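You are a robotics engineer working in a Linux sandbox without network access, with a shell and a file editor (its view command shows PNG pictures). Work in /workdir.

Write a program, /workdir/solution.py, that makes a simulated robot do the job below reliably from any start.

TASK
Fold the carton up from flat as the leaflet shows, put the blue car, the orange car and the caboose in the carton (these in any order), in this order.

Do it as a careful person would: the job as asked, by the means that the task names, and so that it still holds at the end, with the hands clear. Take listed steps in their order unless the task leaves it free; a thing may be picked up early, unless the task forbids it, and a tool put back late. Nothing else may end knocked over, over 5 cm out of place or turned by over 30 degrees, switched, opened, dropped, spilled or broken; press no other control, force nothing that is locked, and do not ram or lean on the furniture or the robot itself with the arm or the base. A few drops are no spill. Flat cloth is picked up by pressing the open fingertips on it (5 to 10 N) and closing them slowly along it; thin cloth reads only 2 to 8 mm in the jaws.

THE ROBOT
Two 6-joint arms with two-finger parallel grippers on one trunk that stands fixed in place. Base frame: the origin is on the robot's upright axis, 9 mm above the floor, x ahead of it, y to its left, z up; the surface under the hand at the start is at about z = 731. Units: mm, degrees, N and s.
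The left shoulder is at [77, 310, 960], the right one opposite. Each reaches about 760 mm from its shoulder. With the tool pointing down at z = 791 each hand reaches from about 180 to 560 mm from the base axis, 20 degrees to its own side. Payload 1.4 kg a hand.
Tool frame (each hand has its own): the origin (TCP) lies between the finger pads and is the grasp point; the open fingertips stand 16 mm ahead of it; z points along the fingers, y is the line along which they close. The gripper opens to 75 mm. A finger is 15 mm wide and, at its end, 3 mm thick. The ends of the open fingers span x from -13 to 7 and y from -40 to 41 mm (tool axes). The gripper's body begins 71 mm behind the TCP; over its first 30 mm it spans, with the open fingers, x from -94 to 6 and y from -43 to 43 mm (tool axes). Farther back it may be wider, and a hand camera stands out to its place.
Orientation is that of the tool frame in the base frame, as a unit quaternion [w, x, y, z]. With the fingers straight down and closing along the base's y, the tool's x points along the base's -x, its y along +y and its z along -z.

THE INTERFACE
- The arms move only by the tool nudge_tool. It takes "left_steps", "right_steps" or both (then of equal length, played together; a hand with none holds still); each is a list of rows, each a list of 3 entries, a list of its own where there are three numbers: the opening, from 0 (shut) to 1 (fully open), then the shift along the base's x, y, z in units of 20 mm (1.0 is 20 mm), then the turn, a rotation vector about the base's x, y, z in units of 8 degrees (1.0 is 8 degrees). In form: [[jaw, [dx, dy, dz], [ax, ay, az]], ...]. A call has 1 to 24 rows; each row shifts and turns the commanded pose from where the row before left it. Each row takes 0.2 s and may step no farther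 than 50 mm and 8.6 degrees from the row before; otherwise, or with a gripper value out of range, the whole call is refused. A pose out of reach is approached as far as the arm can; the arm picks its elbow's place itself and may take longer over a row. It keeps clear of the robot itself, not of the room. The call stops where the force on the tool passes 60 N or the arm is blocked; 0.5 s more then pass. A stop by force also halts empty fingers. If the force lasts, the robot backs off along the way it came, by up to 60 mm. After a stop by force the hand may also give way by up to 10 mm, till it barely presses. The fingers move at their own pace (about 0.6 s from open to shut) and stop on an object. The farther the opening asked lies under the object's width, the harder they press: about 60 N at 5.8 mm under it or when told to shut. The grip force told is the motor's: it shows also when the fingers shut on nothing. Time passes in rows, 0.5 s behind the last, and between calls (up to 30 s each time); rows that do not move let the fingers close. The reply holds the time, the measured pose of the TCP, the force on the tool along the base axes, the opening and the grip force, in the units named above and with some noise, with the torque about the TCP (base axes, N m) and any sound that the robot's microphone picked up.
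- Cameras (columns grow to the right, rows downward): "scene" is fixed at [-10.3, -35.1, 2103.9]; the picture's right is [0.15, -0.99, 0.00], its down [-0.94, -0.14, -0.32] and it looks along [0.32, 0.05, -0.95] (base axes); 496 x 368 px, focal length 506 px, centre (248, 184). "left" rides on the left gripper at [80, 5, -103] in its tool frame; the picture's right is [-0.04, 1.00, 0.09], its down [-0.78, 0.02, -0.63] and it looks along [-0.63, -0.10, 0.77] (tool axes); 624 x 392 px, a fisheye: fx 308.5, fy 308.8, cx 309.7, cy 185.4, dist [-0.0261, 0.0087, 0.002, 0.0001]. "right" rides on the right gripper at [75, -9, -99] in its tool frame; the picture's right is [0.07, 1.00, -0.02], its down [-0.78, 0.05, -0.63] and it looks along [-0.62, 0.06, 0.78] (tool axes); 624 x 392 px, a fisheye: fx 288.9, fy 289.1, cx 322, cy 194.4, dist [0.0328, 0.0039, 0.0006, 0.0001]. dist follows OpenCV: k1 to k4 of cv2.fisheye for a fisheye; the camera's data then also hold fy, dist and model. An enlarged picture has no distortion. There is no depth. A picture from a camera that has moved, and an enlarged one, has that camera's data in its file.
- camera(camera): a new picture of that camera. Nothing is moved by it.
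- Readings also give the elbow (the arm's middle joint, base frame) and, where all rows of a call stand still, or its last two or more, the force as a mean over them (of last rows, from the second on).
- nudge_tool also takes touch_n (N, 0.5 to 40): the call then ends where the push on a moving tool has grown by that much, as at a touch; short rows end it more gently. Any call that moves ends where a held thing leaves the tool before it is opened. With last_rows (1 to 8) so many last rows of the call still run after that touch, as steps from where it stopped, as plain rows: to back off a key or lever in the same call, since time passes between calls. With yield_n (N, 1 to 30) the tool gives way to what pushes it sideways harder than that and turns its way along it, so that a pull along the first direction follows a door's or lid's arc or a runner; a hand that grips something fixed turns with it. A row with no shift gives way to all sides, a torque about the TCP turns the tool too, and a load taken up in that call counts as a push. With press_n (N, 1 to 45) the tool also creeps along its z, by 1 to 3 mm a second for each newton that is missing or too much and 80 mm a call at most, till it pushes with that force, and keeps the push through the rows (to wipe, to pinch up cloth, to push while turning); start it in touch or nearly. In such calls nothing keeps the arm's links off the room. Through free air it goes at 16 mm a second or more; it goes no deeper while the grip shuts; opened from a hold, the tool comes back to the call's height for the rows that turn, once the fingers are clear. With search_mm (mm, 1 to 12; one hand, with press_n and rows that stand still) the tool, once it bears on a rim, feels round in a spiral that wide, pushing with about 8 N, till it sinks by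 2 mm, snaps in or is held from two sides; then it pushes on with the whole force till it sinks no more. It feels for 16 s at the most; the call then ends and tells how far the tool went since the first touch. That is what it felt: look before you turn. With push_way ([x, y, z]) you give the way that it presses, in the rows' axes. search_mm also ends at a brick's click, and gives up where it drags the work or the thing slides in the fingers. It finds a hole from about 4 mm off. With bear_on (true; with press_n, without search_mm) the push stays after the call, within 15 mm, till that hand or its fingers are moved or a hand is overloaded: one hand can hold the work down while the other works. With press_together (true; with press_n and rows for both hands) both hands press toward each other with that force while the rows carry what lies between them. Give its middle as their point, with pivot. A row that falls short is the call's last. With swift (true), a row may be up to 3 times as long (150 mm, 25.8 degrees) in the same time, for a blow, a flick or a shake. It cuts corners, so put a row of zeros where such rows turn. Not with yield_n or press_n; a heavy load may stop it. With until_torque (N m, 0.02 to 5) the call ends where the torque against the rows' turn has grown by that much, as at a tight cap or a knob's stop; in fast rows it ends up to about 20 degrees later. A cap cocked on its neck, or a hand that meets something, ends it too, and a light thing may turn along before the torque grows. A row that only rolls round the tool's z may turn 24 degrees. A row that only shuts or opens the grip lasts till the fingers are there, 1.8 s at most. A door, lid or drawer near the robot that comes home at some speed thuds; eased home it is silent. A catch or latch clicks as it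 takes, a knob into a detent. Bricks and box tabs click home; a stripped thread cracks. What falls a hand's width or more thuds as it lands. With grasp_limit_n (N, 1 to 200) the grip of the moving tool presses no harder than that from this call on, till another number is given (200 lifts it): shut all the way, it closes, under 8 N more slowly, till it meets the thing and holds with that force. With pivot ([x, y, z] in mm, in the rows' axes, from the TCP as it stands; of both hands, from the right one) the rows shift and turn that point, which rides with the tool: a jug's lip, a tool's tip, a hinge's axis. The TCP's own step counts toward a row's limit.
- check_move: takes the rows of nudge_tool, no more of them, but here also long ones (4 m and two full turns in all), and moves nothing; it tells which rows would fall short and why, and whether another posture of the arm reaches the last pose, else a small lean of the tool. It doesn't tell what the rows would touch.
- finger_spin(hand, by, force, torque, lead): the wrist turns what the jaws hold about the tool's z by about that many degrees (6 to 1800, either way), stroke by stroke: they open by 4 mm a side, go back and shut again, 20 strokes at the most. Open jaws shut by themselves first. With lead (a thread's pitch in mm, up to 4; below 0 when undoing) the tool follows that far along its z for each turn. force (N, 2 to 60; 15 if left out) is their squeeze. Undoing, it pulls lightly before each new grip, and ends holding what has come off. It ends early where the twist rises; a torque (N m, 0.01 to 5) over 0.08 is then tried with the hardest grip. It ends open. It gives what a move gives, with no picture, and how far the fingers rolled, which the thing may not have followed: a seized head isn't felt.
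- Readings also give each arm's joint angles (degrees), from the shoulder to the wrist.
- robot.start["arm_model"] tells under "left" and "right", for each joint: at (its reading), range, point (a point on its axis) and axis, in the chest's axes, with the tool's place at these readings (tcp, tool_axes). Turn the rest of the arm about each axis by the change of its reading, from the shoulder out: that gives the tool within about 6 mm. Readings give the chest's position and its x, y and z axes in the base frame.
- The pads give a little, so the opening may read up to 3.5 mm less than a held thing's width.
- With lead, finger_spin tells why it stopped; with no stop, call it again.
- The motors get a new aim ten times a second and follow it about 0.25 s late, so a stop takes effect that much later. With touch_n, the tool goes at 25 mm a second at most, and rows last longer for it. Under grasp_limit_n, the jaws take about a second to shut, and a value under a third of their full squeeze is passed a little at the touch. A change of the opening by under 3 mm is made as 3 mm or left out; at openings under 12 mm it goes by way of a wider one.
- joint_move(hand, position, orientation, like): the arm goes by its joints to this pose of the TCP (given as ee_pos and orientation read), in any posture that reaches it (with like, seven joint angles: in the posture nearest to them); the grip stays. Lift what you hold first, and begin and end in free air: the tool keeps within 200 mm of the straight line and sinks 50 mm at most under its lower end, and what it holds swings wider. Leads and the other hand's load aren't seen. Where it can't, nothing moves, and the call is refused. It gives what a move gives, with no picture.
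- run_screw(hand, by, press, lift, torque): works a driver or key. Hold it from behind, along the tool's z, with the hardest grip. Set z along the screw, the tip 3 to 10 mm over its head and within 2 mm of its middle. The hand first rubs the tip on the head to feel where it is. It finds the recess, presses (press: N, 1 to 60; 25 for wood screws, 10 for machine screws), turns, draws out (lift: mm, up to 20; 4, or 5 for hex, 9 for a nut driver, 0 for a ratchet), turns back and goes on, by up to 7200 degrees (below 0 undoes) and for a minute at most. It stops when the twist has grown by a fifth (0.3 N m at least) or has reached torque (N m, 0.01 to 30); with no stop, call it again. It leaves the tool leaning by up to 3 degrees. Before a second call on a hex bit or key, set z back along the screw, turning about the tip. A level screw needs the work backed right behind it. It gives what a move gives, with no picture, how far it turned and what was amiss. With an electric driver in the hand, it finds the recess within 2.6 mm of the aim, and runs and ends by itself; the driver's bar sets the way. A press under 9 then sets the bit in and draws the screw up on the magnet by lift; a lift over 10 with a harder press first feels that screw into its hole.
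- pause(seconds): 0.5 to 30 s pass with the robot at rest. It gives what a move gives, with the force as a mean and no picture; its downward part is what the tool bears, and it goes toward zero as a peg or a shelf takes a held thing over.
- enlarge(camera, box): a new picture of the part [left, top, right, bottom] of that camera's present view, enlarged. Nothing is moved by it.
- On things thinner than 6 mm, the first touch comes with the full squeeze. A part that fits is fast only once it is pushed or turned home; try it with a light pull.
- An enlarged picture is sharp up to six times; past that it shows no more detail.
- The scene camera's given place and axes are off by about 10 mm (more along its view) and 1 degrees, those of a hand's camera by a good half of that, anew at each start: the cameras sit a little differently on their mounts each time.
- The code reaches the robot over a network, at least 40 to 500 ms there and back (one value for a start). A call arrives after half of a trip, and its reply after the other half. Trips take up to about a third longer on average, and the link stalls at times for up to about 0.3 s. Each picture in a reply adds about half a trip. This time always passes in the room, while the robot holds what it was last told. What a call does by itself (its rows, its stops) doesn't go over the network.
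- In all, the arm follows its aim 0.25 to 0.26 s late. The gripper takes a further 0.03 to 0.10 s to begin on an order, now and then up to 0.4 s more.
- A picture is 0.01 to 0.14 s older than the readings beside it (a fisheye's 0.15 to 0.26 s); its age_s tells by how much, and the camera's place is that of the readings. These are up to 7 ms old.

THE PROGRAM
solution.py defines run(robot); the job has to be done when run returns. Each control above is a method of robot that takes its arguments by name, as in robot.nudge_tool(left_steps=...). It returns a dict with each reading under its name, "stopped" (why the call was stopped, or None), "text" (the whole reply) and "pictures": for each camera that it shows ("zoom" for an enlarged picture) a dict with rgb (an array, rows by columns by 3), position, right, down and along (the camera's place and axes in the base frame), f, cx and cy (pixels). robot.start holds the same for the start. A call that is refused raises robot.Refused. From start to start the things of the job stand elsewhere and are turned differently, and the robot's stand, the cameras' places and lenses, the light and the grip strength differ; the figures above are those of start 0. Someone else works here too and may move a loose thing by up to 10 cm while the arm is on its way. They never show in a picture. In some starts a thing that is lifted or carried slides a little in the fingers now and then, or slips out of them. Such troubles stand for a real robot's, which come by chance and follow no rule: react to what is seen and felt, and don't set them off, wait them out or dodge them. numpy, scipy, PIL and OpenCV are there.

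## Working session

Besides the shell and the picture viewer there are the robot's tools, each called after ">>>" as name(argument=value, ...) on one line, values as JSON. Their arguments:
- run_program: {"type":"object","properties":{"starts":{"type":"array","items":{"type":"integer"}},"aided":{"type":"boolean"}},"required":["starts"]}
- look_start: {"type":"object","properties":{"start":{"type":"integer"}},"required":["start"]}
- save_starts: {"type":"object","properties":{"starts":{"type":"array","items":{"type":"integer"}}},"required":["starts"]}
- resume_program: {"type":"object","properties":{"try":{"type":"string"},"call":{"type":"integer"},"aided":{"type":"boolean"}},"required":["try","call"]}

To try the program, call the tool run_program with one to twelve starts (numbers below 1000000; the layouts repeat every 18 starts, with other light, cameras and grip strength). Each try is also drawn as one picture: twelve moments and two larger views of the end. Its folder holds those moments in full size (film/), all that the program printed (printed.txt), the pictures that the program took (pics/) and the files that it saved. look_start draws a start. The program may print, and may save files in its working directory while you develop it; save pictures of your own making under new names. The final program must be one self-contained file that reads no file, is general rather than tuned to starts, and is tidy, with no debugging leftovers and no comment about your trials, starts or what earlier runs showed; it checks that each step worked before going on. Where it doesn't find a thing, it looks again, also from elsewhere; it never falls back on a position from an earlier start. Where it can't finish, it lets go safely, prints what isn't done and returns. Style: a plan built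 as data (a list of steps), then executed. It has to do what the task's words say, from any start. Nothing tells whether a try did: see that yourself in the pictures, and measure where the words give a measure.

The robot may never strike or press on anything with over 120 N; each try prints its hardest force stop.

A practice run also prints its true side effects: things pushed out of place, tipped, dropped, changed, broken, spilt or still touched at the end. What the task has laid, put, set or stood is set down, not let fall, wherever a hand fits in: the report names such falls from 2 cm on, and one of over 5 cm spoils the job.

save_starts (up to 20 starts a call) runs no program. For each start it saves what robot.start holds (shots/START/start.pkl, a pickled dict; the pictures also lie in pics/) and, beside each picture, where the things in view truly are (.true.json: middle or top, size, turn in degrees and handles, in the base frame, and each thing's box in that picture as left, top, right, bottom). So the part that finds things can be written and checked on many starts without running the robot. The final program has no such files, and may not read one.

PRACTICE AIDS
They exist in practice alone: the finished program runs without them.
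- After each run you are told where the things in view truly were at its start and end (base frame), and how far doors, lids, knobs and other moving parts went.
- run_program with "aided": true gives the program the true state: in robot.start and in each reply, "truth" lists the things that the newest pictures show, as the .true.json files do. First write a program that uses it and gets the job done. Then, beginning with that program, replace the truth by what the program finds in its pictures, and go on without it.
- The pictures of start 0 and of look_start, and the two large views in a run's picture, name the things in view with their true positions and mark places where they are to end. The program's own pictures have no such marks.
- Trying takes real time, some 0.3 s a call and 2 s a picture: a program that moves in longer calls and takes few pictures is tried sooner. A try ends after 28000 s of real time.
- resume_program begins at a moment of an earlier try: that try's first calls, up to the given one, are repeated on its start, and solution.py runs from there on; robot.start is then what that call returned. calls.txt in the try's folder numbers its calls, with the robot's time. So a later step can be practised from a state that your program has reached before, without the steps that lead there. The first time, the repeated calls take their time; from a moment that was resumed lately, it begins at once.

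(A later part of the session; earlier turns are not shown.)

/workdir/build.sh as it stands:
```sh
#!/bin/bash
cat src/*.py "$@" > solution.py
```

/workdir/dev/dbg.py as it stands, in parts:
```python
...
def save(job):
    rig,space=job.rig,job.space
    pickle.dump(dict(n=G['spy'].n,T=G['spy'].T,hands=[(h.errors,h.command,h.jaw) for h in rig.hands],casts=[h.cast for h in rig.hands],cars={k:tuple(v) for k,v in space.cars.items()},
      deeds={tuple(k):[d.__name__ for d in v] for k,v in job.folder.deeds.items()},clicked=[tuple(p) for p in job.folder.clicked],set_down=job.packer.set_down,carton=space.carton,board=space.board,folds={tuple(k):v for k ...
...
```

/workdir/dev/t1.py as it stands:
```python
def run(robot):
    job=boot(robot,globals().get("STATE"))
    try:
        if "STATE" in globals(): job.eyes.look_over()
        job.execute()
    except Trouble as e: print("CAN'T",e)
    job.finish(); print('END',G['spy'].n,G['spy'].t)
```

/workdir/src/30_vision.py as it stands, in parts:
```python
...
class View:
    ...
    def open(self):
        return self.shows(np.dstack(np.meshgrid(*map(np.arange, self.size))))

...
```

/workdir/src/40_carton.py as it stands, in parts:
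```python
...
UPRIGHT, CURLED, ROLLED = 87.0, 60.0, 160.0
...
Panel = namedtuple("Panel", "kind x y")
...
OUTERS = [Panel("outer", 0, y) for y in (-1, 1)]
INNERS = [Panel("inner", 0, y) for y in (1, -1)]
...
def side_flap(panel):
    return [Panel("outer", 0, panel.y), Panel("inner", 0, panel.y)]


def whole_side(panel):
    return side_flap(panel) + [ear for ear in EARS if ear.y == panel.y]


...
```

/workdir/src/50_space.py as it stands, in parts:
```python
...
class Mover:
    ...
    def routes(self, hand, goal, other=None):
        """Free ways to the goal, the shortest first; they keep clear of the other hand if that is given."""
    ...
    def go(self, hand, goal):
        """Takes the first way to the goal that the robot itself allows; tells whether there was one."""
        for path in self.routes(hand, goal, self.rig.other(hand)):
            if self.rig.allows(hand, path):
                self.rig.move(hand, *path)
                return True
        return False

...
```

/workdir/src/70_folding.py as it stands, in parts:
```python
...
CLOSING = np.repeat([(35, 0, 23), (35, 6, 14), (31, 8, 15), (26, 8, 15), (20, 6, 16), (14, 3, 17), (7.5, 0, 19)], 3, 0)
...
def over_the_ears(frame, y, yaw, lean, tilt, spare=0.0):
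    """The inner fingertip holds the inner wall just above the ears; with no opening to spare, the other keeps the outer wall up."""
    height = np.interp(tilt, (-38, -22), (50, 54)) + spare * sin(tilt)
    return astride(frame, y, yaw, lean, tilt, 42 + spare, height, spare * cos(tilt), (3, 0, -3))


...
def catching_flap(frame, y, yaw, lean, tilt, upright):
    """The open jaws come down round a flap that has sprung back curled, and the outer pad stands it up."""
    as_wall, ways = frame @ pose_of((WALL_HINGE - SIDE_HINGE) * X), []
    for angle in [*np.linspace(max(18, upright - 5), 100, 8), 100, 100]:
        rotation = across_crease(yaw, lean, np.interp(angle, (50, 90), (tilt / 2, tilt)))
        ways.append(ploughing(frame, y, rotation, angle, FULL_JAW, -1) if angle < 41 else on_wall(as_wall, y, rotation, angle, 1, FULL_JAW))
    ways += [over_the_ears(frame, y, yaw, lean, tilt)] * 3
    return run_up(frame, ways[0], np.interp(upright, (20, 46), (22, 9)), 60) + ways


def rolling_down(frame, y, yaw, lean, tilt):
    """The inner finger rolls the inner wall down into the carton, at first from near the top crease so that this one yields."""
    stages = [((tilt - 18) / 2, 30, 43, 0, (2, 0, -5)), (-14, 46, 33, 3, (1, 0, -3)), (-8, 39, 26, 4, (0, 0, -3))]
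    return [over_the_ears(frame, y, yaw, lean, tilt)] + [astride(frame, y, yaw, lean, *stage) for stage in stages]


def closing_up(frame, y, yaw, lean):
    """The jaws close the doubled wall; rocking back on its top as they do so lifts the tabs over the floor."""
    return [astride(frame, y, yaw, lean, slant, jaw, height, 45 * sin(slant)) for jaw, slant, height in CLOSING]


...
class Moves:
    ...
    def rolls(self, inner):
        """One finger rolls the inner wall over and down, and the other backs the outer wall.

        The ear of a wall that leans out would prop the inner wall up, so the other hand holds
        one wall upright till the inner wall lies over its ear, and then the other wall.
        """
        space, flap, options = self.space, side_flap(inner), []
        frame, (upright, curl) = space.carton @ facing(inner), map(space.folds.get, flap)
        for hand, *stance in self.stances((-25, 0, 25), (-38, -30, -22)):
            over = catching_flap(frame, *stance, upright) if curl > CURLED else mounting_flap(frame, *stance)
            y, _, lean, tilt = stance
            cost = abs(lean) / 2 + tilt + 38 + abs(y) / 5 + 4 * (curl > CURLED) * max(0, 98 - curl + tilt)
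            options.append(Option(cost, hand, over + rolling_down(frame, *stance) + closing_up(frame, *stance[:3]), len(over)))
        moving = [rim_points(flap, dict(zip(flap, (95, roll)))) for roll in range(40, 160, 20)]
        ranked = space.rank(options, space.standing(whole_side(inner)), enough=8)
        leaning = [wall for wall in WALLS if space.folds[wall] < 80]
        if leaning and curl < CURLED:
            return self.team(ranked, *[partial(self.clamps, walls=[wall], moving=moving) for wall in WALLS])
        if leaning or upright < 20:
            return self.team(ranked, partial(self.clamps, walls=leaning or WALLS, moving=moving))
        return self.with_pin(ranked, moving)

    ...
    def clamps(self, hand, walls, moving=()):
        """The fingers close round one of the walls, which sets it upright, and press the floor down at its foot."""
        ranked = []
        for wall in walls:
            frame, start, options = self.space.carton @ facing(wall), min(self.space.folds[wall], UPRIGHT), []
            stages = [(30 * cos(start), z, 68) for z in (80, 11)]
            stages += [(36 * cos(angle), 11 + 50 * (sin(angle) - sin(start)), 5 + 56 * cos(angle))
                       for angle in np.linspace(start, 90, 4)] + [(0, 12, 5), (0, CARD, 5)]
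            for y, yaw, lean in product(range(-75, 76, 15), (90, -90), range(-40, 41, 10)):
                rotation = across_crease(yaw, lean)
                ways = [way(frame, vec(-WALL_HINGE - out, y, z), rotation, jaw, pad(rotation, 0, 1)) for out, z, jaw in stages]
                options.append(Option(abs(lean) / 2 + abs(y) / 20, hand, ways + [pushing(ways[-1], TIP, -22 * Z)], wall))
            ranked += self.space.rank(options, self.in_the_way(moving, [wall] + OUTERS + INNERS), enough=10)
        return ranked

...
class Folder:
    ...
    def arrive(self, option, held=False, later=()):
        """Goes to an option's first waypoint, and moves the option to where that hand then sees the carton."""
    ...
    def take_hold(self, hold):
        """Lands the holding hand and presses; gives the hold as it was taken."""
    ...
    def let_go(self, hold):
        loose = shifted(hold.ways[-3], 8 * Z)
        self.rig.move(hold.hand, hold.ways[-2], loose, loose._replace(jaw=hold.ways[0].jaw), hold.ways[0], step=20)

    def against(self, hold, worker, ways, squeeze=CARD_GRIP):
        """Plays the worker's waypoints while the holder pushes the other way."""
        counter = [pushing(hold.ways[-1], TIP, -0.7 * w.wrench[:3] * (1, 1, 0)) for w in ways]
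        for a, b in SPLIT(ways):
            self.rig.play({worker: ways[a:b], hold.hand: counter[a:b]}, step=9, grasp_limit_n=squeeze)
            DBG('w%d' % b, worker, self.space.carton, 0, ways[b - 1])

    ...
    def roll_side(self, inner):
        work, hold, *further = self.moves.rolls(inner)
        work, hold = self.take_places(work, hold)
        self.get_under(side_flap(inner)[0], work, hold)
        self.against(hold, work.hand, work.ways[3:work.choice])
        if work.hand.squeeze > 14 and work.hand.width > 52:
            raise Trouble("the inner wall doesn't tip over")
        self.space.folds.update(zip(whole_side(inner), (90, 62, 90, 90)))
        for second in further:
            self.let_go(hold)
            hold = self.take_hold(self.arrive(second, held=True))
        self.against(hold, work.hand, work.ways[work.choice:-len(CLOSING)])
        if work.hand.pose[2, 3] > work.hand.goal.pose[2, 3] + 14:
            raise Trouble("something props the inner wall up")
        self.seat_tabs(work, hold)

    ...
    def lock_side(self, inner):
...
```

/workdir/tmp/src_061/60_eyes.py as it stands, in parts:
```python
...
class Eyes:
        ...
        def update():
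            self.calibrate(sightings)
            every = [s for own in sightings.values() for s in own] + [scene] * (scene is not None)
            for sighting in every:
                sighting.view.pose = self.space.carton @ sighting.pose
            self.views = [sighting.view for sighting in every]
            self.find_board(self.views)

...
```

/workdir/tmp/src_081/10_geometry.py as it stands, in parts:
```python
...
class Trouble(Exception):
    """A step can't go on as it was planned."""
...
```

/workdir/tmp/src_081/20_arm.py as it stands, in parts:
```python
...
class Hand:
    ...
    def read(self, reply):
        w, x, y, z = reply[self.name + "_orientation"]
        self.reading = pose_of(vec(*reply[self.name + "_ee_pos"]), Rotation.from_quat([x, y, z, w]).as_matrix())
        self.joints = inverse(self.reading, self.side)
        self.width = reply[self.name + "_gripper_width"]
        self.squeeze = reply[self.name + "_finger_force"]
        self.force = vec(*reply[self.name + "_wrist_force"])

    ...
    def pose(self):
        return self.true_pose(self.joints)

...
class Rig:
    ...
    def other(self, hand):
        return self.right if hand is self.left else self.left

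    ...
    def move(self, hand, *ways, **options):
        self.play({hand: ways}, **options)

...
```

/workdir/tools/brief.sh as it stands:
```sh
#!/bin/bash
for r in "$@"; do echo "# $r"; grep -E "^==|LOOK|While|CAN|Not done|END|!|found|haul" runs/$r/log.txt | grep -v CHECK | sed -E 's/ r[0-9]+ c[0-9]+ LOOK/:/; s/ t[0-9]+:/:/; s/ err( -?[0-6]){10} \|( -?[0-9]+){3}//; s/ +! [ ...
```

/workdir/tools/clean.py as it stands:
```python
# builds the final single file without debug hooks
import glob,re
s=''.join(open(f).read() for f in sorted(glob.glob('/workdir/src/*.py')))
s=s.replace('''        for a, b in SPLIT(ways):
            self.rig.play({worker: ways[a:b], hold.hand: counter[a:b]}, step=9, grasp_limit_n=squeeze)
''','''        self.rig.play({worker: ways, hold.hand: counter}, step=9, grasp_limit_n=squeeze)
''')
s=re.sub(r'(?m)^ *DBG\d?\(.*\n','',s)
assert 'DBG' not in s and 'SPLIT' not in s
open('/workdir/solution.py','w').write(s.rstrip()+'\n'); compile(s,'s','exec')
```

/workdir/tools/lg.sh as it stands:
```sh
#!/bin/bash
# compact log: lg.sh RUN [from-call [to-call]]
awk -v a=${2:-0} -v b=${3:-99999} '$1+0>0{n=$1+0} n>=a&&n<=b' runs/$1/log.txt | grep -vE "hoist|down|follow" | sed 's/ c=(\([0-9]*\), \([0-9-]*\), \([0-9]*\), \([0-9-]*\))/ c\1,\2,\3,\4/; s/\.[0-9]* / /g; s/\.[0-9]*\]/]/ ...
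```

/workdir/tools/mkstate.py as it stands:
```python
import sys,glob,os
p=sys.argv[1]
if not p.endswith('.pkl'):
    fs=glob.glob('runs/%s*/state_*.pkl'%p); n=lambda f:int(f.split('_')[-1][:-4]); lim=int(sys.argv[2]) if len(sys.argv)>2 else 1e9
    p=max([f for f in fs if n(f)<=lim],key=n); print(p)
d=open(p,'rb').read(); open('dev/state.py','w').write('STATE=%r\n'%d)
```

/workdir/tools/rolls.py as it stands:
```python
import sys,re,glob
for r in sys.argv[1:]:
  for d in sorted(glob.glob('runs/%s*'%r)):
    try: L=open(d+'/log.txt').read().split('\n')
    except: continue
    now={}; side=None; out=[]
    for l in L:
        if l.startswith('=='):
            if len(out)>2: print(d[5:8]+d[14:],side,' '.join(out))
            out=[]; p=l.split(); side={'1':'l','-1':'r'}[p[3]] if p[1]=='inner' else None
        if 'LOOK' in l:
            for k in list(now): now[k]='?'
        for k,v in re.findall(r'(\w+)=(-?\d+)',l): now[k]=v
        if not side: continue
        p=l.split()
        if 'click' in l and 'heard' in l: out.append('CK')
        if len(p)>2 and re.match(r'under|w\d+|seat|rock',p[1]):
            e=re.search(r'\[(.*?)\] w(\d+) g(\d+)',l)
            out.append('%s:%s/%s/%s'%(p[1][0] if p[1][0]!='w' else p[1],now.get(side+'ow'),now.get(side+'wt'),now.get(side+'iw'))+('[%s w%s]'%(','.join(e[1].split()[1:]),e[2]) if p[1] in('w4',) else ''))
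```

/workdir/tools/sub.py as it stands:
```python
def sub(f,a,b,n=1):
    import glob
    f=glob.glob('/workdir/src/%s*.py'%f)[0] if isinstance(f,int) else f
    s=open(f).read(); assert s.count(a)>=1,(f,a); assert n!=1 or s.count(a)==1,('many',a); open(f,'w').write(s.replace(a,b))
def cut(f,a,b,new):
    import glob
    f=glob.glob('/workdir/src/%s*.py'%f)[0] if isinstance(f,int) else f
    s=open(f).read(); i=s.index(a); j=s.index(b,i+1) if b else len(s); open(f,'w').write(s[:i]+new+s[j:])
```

```bash
cd /workdir
cat > tmp/e.py <<'EOF'
exec(open('tools/sub.py').read())
sub(50,'''        for path in self.routes(hand, goal, self.rig.other(hand)):
''','''        if goal.jaw < hand.jaw - 10:
            self.rig.move(hand, hand.goal._replace(jaw=goal.jaw))
        for path in self.routes(hand, goal, self.rig.other(hand)):
''')
sub(70,'''    for angle in [*np.linspace(max(18, upright - 5), 100, 8), 100, 100]:''','''    for angle in [*np.linspace(max(18, upright - 5), 84, 7), 92, 100, 100, 100]:''')
sub(70,'''    ways += [over_the_ears(frame, y, yaw, lean, tilt)] * 3
''','')
sub(70,'''    return [over_the_ears(frame, y, yaw, lean, tilt)] + [astride''','''    return [over_the_ears(frame, y, yaw, lean, tilt)] * 2 + [astride''')
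sub(70,'''closing_up(frame, *stance[:3]), len(over)))''','''closing_up(frame, *stance[:3]),
                                  len(over) - 4 * (curl > CURLED)))''')
sub(70,'''        if leaning and curl < CURLED:
''','''        if len(leaning) > (curl > CURLED):
''')
cut(70,'''        if work.hand.squeeze > 14''','''        if work.hand.pose[2, 3] >''','''        self.space.folds.update(zip(whole_side(inner), (90, max(62, self.space.folds[inner]), 90, 90)))
        for second in further:
            self.let_go(hold)
            hold = self.take_hold(self.arrive(second, held=True))
        *over, down, farther, farthest = work.ways[work.choice:-len(CLOSING)]
        self.against(hold, work.hand, over)
        if work.hand.squeeze > 14 and work.hand.width > 52:
            raise Trouble("the inner wall doesn't tip over")
        self.against(hold, work.hand, [down, farther, farthest])
''')
EOF
python3 tmp/e.py; cat dev/t7.py; python3 tools/mkstate.py runs/091_start39/state_476.pkl; cat > dev/p.py <<'EOF'
SPL=4; FROM=9999; CAMS=()
def ACT(job):
    job.folder.lock_side(Panel('inner',0,-1))
EOF
./build.sh dev/dbg.py dev/state.py dev/p.py dev/t7.py
```

```text
def run(robot):
    job=boot(robot,STATE); rig=job.rig
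    G['split']=SPL
    def hook():
        if G['spy'].n>FROM: [rig.robot.camera(camera=c) for c in CAMS]
    G['hook']=hook
    try: ACT(job)
    except Trouble as e: print("CAN'T",e)
```

>>> resume_program(try="091_start39", call=476, aided=true)

```text
start 39: the program ran to its end; ended at 1141 s after 32 calls; force stops 0; side effects: stock box is still touched; stock box back is still touched; stock box right inner is still touched; picture: runs/094_start39/film.png
truly, at the start (base frame, mm): carton middle [477.0, 129.0, 744.0], turned -65.0 degrees; blue car middle [599.0, -104.0, 767.0], turned -152.0 degrees; carton inside top [481.0, 130.0, 746.0], turned -65.0 degrees; orange car middle [639.0, -291.0, 751.0], turned -8.0 degrees; caboose middle [452.0, 429.0, 768.0], turned 173.0 degrees; carton left front ear middle [316.0, 213.0, 744.0], turned to 0.0 degrees (shut 90.0, open 0.0); carton left outer wall middle [418.0, 257.0, 744.0], turned to 0.0 degrees (shut 90.0, open 0.0); carton left wall top middle [404.0, 288.0, 744.0], turned to -0.0 degrees (shut 90.0, open 0.0); carton left inner wall middle [390.0, 318.0, 744.0], turned to -0.0 degrees (shut 90.0, open 0.0); carton front wall middle [376.0, 81.0, 744.0], turned to -0.0 degrees (shut 90.0, open 0.0); stock box kit board middle [472.0, 127.0, 738.0], turned -75.0 degrees; carton left back ear middle [517.0, 306.0, 744.0], turned to 0.0 degrees (shut 90.0, open 0.0); carton back wall middle [579.0, 176.0, 744.0], turned to -0.0 degrees (shut 90.0, open 0.0); carton right front ear middle [438.0, -49.0, 744.0], turned to 0.0 degrees (shut 90.0, open 0.0); carton right outer wall middle [537.0, 0.0, 744.0], turned to 0.0 degrees (shut 90.0, open 0.0); carton right wall top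 middle [551.0, -31.0, 744.0], turned to -0.0 degrees (shut 90.0, open 0.0)
truly, at the end (base frame, mm): carton middle [431.0, 132.0, 744.0], turned -88.0 degrees; blue car middle [477.0, -193.0, 767.0], turned -166.0 degrees; carton inside top [435.0, 132.0, 746.0], turned -88.0 degrees; orange car middle [639.0, -291.0, 751.0], turned -8.0 degrees; caboose middle [452.0, 429.0, 768.0], turned 173.0 degrees; carton right wall top middle [434.0, 25.0, 807.0], turned to 53.1 degrees (shut 90.0, open 0.0); carton back wall middle [512.0, 134.0, 775.0], turned to 90.6 degrees (shut 90.0, open 0.0); carton right inner wall middle [433.0, 57.0, 803.0], turned to 48.1 degrees (shut 90.0, open 0.0); stock box kit board middle [473.0, 127.0, 738.0], turned -75.0 degrees; carton right outer wall middle [434.0, 22.0, 775.0], turned to 91.3 degrees (shut 90.0, open 0.0); carton right front ear middle [380.0, 45.0, 775.0], turned to 126.9 degrees (shut 90.0, open 0.0); carton right back ear middle [482.0, 42.0, 773.0], turned to 116.7 degrees (shut 90.0, open 0.0); carton front wall middle [348.0, 129.0, 775.0], turned to 87.5 degrees (shut 90.0, open 0.0); carton left back ear middle [472.0, 242.0, 773.0], turned to 87.0 degrees (shut 90.0, open 0.0); carton left outer wall middle [427.0, 270.0, 759.0], turned to 27.7 degrees (shut 90.0, open 0.0); carton left front ear middle [381.0, 243.0, 775.0], turned to 80.9 degrees (shut 90.0, open 0.0)
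truly, parts that move: carton left front ear turns from 90 (shut) to 0 (open) degrees: 0 at the start, -1 to 109.8 on the way, 80.9 at the end; carton left outer wall turns from 90 (shut) to 0 (open) degrees: 0 at the start, 0 to 66.2 on the way, 27.7 at the end; carton left wall top turns from 90 (shut) to 0 (open) degrees: -0 at the start, -0 to 39.5 on the way, 39.5 at the end; carton left inner wall turns from 90 (shut) to 0 (open) degrees: -0 at the start, -0.4 to 1.8 on the way, -0.4 at the end; carton front wall turns from 90 (shut) to 0 (open) degrees: -0 at the start, -0 to 94.9 on the way, 87.5 at the end; carton left back ear turns from 90 (shut) to 0 (open) degrees: 0 at the start, -1.1 to 93.8 on the way, 87 at the end; carton back wall turns from 90 (shut) to 0 (open) degrees: -0 at the start, -0 to 99.9 on the way, 90.6 at the end; carton right front ear turns from 90 (shut) to 0 (open) degrees: 0 at the start, -1 to 126.9 on the way, 126.9 at the end
```

```bash
cd /workdir && tools/lg.sh 094_start39 | cut -c1-140
```

```text
482 hover l sh0 [-0 -0 0] [0 0 0]
487 hold l [0 1 0] w4 g0 F [ 0 -1 9] H2 bw=72 fw=86 lbe=79 lfe=81 low=30 lwt=40 rbe=82 rfe=84 riw=64 row=51 rwt=39 c434,103,7
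491 hover r sh0 [-0 2 2 ] [-0 -0 -0 ]
494 under r [0 7 8] w75 g0 F [-6 -5 2] H9 rbe=83 rfe=85 riw=63 row=54 rwt=38
495 w4 r [1 5 5] w75 g0 F [ 7 2 -3] H10 fw=85 rbe=101 rfe=88 riw=59 row=76 rwt=35
496 w6 r [1 4 5] w75 g0 F [ 4 0 -2] H11 rbe=108 rfe=89 riw=56 row=84 rwt=32 c434,103,745,-87
502 hover l sh0 [ 1 0 -6] [-0 -1 0]
505 hold l [-8 4 -5] w12 g26 F [ 3 0 24] H-2 bw=91 fw=72 lbe=87 lfe=80 low=28 rbe=89 rfe=80 row=64 c431,132,744,-88
506 w4 r [-2 7 8] w75 g0 F [ 0 -3 2] H25 fw=71 rfe=87 row=72
507 w6 r [-1 2 3] w42 g0 F [1 1 1] H25 fw=72 rfe=82 riw=60 row=61 rwt=35
508 w3 r [-0 28 22] w39 g2 F [-5 -4 21] H24 fw=86 rbe=117 rfe=126 riw=47 row=91 rwt=52
CAN'T something props the inner wall up
```

```bash
cd /workdir && cat > tmp/e.py <<'EOF'
exec(open('tools/sub.py').read())
sub(70,'''closing_up(frame, *stance[:3]),
                                  len(over) - 4 * (curl > CURLED)))''','''closing_up(frame, *stance[:3]), len(over)))''')
sub(70,'''        if len(leaning) > (curl > CURLED):
''','''        if leaning and curl < CURLED:
''')
sub(70,'''        ranked = []
        for wall in walls:
''','''        ranked, yielding = [], [panel for inner in INNERS if self.space.folds[inner] < CURLED for panel in side_flap(inner)]
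        for wall in walls:
''')
sub(70,'[wall] + OUTERS + INNERS','[wall] + yielding')
EOF
python3 tmp/e.py; ./build.sh dev/dbg.py dev/state.py dev/t1.py
```

```text
(no output)
```

>>> resume_program(try="091_start39", call=476, aided=true)

```text
start 39: the program ran to its end; ended at 1973 s after 384 calls; force stops 0; side effects: none; picture: runs/095_start39/film.png
truly, at the start (base frame, mm): carton middle [477.0, 129.0, 744.0], turned -65.0 degrees; blue car middle [599.0, -104.0, 767.0], turned -152.0 degrees; carton inside top [481.0, 130.0, 746.0], turned -65.0 degrees; orange car middle [639.0, -291.0, 751.0], turned -8.0 degrees; caboose middle [452.0, 429.0, 768.0], turned 173.0 degrees; carton left front ear middle [316.0, 213.0, 744.0], turned to 0.0 degrees (shut 90.0, open 0.0); carton left outer wall middle [418.0, 257.0, 744.0], turned to 0.0 degrees (shut 90.0, open 0.0); carton left wall top middle [404.0, 288.0, 744.0], turned to -0.0 degrees (shut 90.0, open 0.0); carton left inner wall middle [390.0, 318.0, 744.0], turned to -0.0 degrees (shut 90.0, open 0.0); carton front wall middle [376.0, 81.0, 744.0], turned to -0.0 degrees (shut 90.0, open 0.0); stock box kit board middle [472.0, 127.0, 738.0], turned -75.0 degrees; carton left back ear middle [517.0, 306.0, 744.0], turned to 0.0 degrees (shut 90.0, open 0.0); carton back wall middle [579.0, 176.0, 744.0], turned to -0.0 degrees (shut 90.0, open 0.0); carton right front ear middle [438.0, -49.0, 744.0], turned to 0.0 degrees (shut 90.0, open 0.0); carton right outer wall middle [537.0, 0.0, 744.0], turned to 0.0 degrees (shut 90.0, open 0.0); carton right wall top middle [551.0, -31.0, 744.0], turned to -0.0 degrees (shut 90.0, open 0.0)
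truly, at the end (base frame, mm): carton middle [444.0, 79.0, 744.0], turned -88.0 degrees; blue car middle [436.0, 89.0, 770.0], turned -88.0 degrees; carton inside top [448.0, 79.0, 746.0], turned -88.0 degrees; orange car middle [483.0, 76.0, 763.0], turned 91.0 degrees; caboose middle [392.0, 84.0, 771.0], turned 89.0 degrees; carton left wall top middle [441.0, 187.0, 805.0], turned to 91.3 degrees (shut 90.0, open 0.0); carton left outer wall middle [441.0, 190.0, 775.0], turned to 89.5 degrees (shut 90.0, open 0.0); carton left inner wall middle [441.0, 183.0, 775.0], turned to 88.0 degrees (shut 90.0, open 0.0); carton front wall middle [362.0, 77.0, 775.0], turned to 89.3 degrees (shut 90.0, open 0.0); stock box kit board middle [473.0, 127.0, 738.0], turned -75.0 degrees; carton right wall top middle [447.0, -29.0, 805.0], turned to 88.6 degrees (shut 90.0, open 0.0); carton right outer wall middle [447.0, -32.0, 775.0], turned to 89.5 degrees (shut 90.0, open 0.0); carton right inner wall middle [447.0, -25.0, 775.0], turned to 90.7 degrees (shut 90.0, open 0.0); carton back wall middle [526.0, 81.0, 775.0], turned to 89.4 degrees (shut 90.0, open 0.0)
truly, parts that move: carton left front ear turns from 90 (shut) to 0 (open) degrees: 0 at the start, 0 to 90 on the way, 89.7 at the end; carton left outer wall turns from 90 (shut) to 0 (open) degrees: 0 at the start, 0 to 90.4 on the way, 89.5 at the end; carton left wall top turns from 90 (shut) to 0 (open) degrees: -0 at the start, -0 to 99.6 on the way, 91.3 at the end; carton left inner wall turns from 90 (shut) to 0 (open) degrees: -0 at the start, -0.4 to 111.5 on the way, 88 at the end; carton front wall turns from 90 (shut) to 0 (open) degrees: -0 at the start, -0 to 90.3 on the way, 89.3 at the end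; carton left back ear turns from 90 (shut) to 0 (open) degrees: 0 at the start, 0 to 112.4 on the way, 89.7 at the end; carton back wall turns from 90 (shut) to 0 (open) degrees: -0 at the start, -0 to 90.7 on the way, 89.4 at the end; carton right front ear turns from 90 (shut) to 0 (open) degrees: 0 at the start, 0 to 112.7 on the way, 89.7 at the end
```

```bash
cd /workdir && W=200 tools/brief.sh 095_start39; python3 tools/rolls.py 095
```

```text
# 095_start39
485: 73 72 80 79 81 82 52 30 39 103 err 0 1 0 0 0 -26 0 0 3 -1 |
== inner 0 1 inf 515: 73 72 80 79 81 82 52 30 39 103 err 0 -2 0 0 8 -21 4 2 -1 -4 |
TROUBLE the hands have no room for it 522: 73 72 80 79 81 82 52 30 39 103 err 0 0 0 0 8 0 1 2 -1 -1 |
== inner 0 -1 5 TROUBLE something props the inner wall up 555: 72 72 80 78 80 81 52 29 39 100 err 0 -1 0 0 -4 -23 0 2 -2 -7 |
== inner 0 1 inf sb1 haul l(442, 81, 746, -89) 572: 72 71 80 78 80 81 50 28 39 100 err 0 0 -1 0 2 0 2 1 0 -14 |
TROUBLE the hands have no room for it 579: 72 71 80 78 80 81 50 28 39 100 err 0 -1 0 0 0 -2 0 3 -2 -7 |
== inner 0 1 0 sb2   ! 605 stopped in row 17 (left hand): the held thing left the tool
CK 619: 87 90 90 90 85 88 50 90 179 100
== inner 0 1 0 sb2 635: 87 90 90 90 85 88 50 90 179 100 err 0 0 0 0 2 0 -2 0 0 -9 | 0 4
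! off or(-10 11 1 y-3 r90 L+0)
== inner 0 -1 5 sb1 CK 670: box
== inner 0 -1 0 sb1 687: box
== orange car 8 719: box or(35 -5 20 t89)
== caboose 811 found bl or ca
819: box or(35 -5 20 t89) ca(-49 6 28 t0)
== blue car 8 856: box or(39 -4 20 t89) ca(-52 7 28 t0) bl(-8 10 27 t0)
END 860 1972.4
09539 r u:54/38/63 w10:90/31/54 w2:86/30/53 w3:91/45/62
09539 l u:37/49/1 w12:90/68/5 w2:90/67/5 w3:90/100/31 w24:90/68/112 CK s:90/87/94 r:90/88/93
09539 r u:52/40/67 w10:90/40/67 w2:90/40/67 w3:88/53/84 w24:90/60/119 w12:90/60/120 w15:90/60/119 s:90/74/106 CK r:90/80/101
```

```bash
cd /workdir && python3 tools/clean.py && wc solution.py
```

```text
  2363  14830 122563 solution.py
```

>>> run_program(starts=[46,48])

```text
start 46: the program ran to its end; ended at 1352 s after 621 calls; force stops 0; side effects: none; picture: runs/096_start46/film.png
truly, at the start (base frame, mm): carton middle [409.0, 99.0, 746.0], turned -94.0 degrees; blue car middle [412.0, -186.0, 769.0], turned 160.0 degrees; carton inside top [413.0, 99.0, 748.0], turned -94.0 degrees; orange car middle [411.0, -261.0, 770.0], turned -20.0 degrees; caboose middle [518.0, 419.0, 772.0], turned 112.0 degrees; carton left front ear middle [309.0, 252.0, 746.0], turned to 0.0 degrees (shut 90.0, open 0.0); carton right front ear middle [288.0, -36.0, 746.0], turned to 0.0 degrees (shut 90.0, open 0.0); carton right inner wall middle [393.0, -109.0, 746.0], turned to 0.0 degrees (shut 90.0, open 0.0); carton right wall top middle [396.0, -75.0, 746.0], turned to 0.0 degrees (shut 90.0, open 0.0); carton left outer wall middle [419.0, 241.0, 746.0], turned to 0.0 degrees (shut 90.0, open 0.0); carton front wall middle [297.0, 108.0, 746.0], turned to 0.0 degrees (shut 90.0, open 0.0); carton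 right outer wall middle [398.0, -42.0, 746.0], turned to 0.0 degrees (shut 90.0, open 0.0); carton left wall top middle [422.0, 274.0, 746.0], turned to 0.0 degrees (shut 90.0, open 0.0); stock box kit board middle [405.0, 97.0, 740.0], turned -91.0 degrees; carton left inner wall middle [424.0, 308.0, 746.0], turned to 0.0 degrees (shut 90.0, open 0.0); carton left back ear middle [530.0, 235.0, 746.0], turned to 0.0 degrees (shut 90.0, open 0.0)
truly, at the end (base frame, mm): carton middle [392.0, 137.0, 746.0], turned -89.0 degrees; blue car middle [342.0, 141.0, 772.0], turned -89.0 degrees; carton inside top [396.0, 137.0, 748.0], turned -89.0 degrees; orange car middle [391.0, 150.0, 773.0], turned 92.0 degrees; caboose middle [440.0, 139.0, 775.0], turned 92.0 degrees; carton left wall top middle [390.0, 244.0, 807.0], turned to 93.7 degrees (shut 90.0, open 0.0); carton left outer wall middle [390.0, 248.0, 777.0], turned to 89.6 degrees (shut 90.0, open 0.0); carton left inner wall middle [390.0, 241.0, 777.0], turned to 85.6 degrees (shut 90.0, open 0.0); carton front wall middle [310.0, 135.0, 777.0], turned to 89.9 degrees (shut 90.0, open 0.0); carton back wall middle [474.0, 138.0, 777.0], turned to 89.3 degrees (shut 90.0, open 0.0); stock box kit board middle [406.0, 97.0, 740.0], turned -91.0 degrees; carton right wall top middle [394.0, 29.0, 807.0], turned to 89.9 degrees (shut 90.0, open 0.0); carton right inner wall middle [394.0, 33.0, 777.0], turned to 89.5 degrees (shut 90.0, open 0.0); carton right outer wall middle [394.0, 26.0, 777.0], turned to 89.5 degrees (shut 90.0, open 0.0)
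truly, parts that move: carton left front ear turns from 90 (shut) to 0 (open) degrees: 0 at the start, -6.7 to 114.5 on the way, 89.7 at the end; carton right front ear turns from 90 (shut) to 0 (open) degrees: 0 at the start, -6.7 to 91.8 on the way, 89.7 at the end; carton right inner wall turns from 90 (shut) to 0 (open) degrees: 0 at the start, -1.3 to 114.9 on the way, 89.5 at the end; carton right wall top turns from 90 (shut) to 0 (open) degrees: 0 at the start, 0 to 99.8 on the way, 89.9 at the end; carton left outer wall turns from 90 (shut) to 0 (open) degrees: 0 at the start, 0 to 90.4 on the way, 89.6 at the end; carton front wall turns from 90 (shut) to 0 (open) degrees: 0 at the start, 0 to 97.2 on the way, 89.9 at the end; carton right outer wall turns from 90 (shut) to 0 (open) degrees: 0 at the start, 0 to 90.5 on the way, 89.5 at the end; carton left wall top turns from 90 (shut) to 0 (open) degrees: 0 at the start, 0 to 99.9 on the way, 93.7 at the end

start 48: the program ran to its end; ended at 1279 s after 648 calls; force stops 0; side effects: none; picture: runs/096_start48/film.png
truly, at the start (base frame, mm): carton middle [446.0, 56.0, 745.0], turned -69.0 degrees; blue car middle [500.0, -239.0, 768.0], turned -26.0 degrees; carton inside top [450.0, 57.0, 746.0], turned -69.0 degrees; orange car middle [494.0, -351.0, 765.0], turned 140.0 degrees; caboose middle [427.0, 392.0, 770.0], turned 67.0 degrees; carton left front ear middle [291.0, 151.0, 745.0], turned to -0.0 degrees (shut 90.0, open 0.0); carton front wall middle [341.0, 15.0, 745.0], turned to -0.0 degrees (shut 90.0, open 0.0); carton left outer wall middle [395.0, 188.0, 745.0], turned to -0.0 degrees (shut 90.0, open 0.0); carton left wall top middle [383.0, 219.0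, 745.0], turned to 0.0 degrees (shut 90.0, open 0.0); stock box kit board middle [441.0, 53.0, 739.0], turned -82.0 degrees; carton right front ear middle [394.0, -119.0, 745.0], turned to -0.0 degrees (shut 90.0, open 0.0); carton left inner wall middle [371.0, 250.0, 745.0], turned to 0.0 degrees (shut 90.0, open 0.0); carton left back ear middle [498.0, 230.0, 745.0], turned to 0.0 degrees (shut 90.0, open 0.0); carton right outer wall middle [497.0, -77.0, 745.0], turned to -0.0 degrees (shut 90.0, open 0.0); carton back wall middle [551.0, 96.0, 745.0], turned to -0.0 degrees (shut 90.0, open 0.0); carton right wall top middle [509.0, -108.0, 745.0], turned to 0.0 degrees (shut 90.0, open 0.0)
truly, at the end (base frame, mm): carton middle [406.0, 80.0, 745.0], turned -70.0 degrees; blue car middle [358.0, 64.0, 771.0], turned 111.0 degrees; carton inside top [410.0, 81.0, 746.0], turned -70.0 degrees; orange car middle [410.0, 74.0, 772.0], turned 110.0 degrees; caboose middle [454.0, 95.0, 773.0], turned -70.0 degrees; carton left wall top middle [369.0, 181.0, 806.0], turned to 90.8 degrees (shut 90.0, open 0.0); carton left outer wall middle [368.0, 184.0, 775.0], turned to 89.5 degrees (shut 90.0, open 0.0); carton left inner wall middle [371.0, 178.0, 775.0], turned to 88.6 degrees (shut 90.0, open 0.0); carton front wall middle [329.0, 52.0, 775.0], turned to 89.2 degrees (shut 90.0, open 0.0); carton back wall middle [483.0, 108.0, 775.0], turned to 88.8 degrees (shut 90.0, open 0.0); stock box kit board middle [441.0, 53.0, 739.0], turned -82.0 degrees; carton right wall top middle [443.0, -21.0, 806.0], turned to 91.8 degrees (shut 90.0, open 0.0); carton right outer wall middle [444.0, -25.0, 775.0], turned to 89.5 degrees (shut 90.0, open 0.0); carton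 right inner wall middle [442.0, -18.0, 775.0], turned to 87.5 degrees (shut 90.0, open 0.0)
truly, parts that move: carton left front ear turns from 90 (shut) to 0 (open) degrees: -0 at the start, -4.1 to 90 on the way, 89.7 at the end; carton front wall turns from 90 (shut) to 0 (open) degrees: -0 at the start, -0 to 98.7 on the way, 89.2 at the end; carton left outer wall turns from 90 (shut) to 0 (open) degrees: -0 at the start, -0 to 90.4 on the way, 89.5 at the end; carton left wall top turns from 90 (shut) to 0 (open) degrees: 0 at the start, 0 to 99.1 on the way, 90.8 at the end; carton right front ear turns from 90 (shut) to 0 (open) degrees: -0 at the start, -4.1 to 108.9 on the way, 89.7 at the end; carton left inner wall turns from 90 (shut) to 0 (open) degrees: 0 at the start, -0.8 to 111.1 on the way, 88.6 at the end; carton left back ear turns from 90 (shut) to 0 (open) degrees: 0 at the start, -1 to 96.8 on the way, 89.7 at the end; carton right outer wall turns from 90 (shut) to 0 (open) degrees: -0 at the start, -0 to 90.4 on the way, 89.5 at the end
```

```bash
cd /workdir && cp solution.py tmp/fallback_096.py; cp -r src tmp/src_096; cat runs/096*/printed.txt; python3 -c "
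from PIL import Image
Image.open('runs/096_start46/film.png').crop((0,600,1280,1000)).save('tmp/v.png')"; ./build.sh dev/dbg.py dev/t1.py
```

```text
(no output)
```

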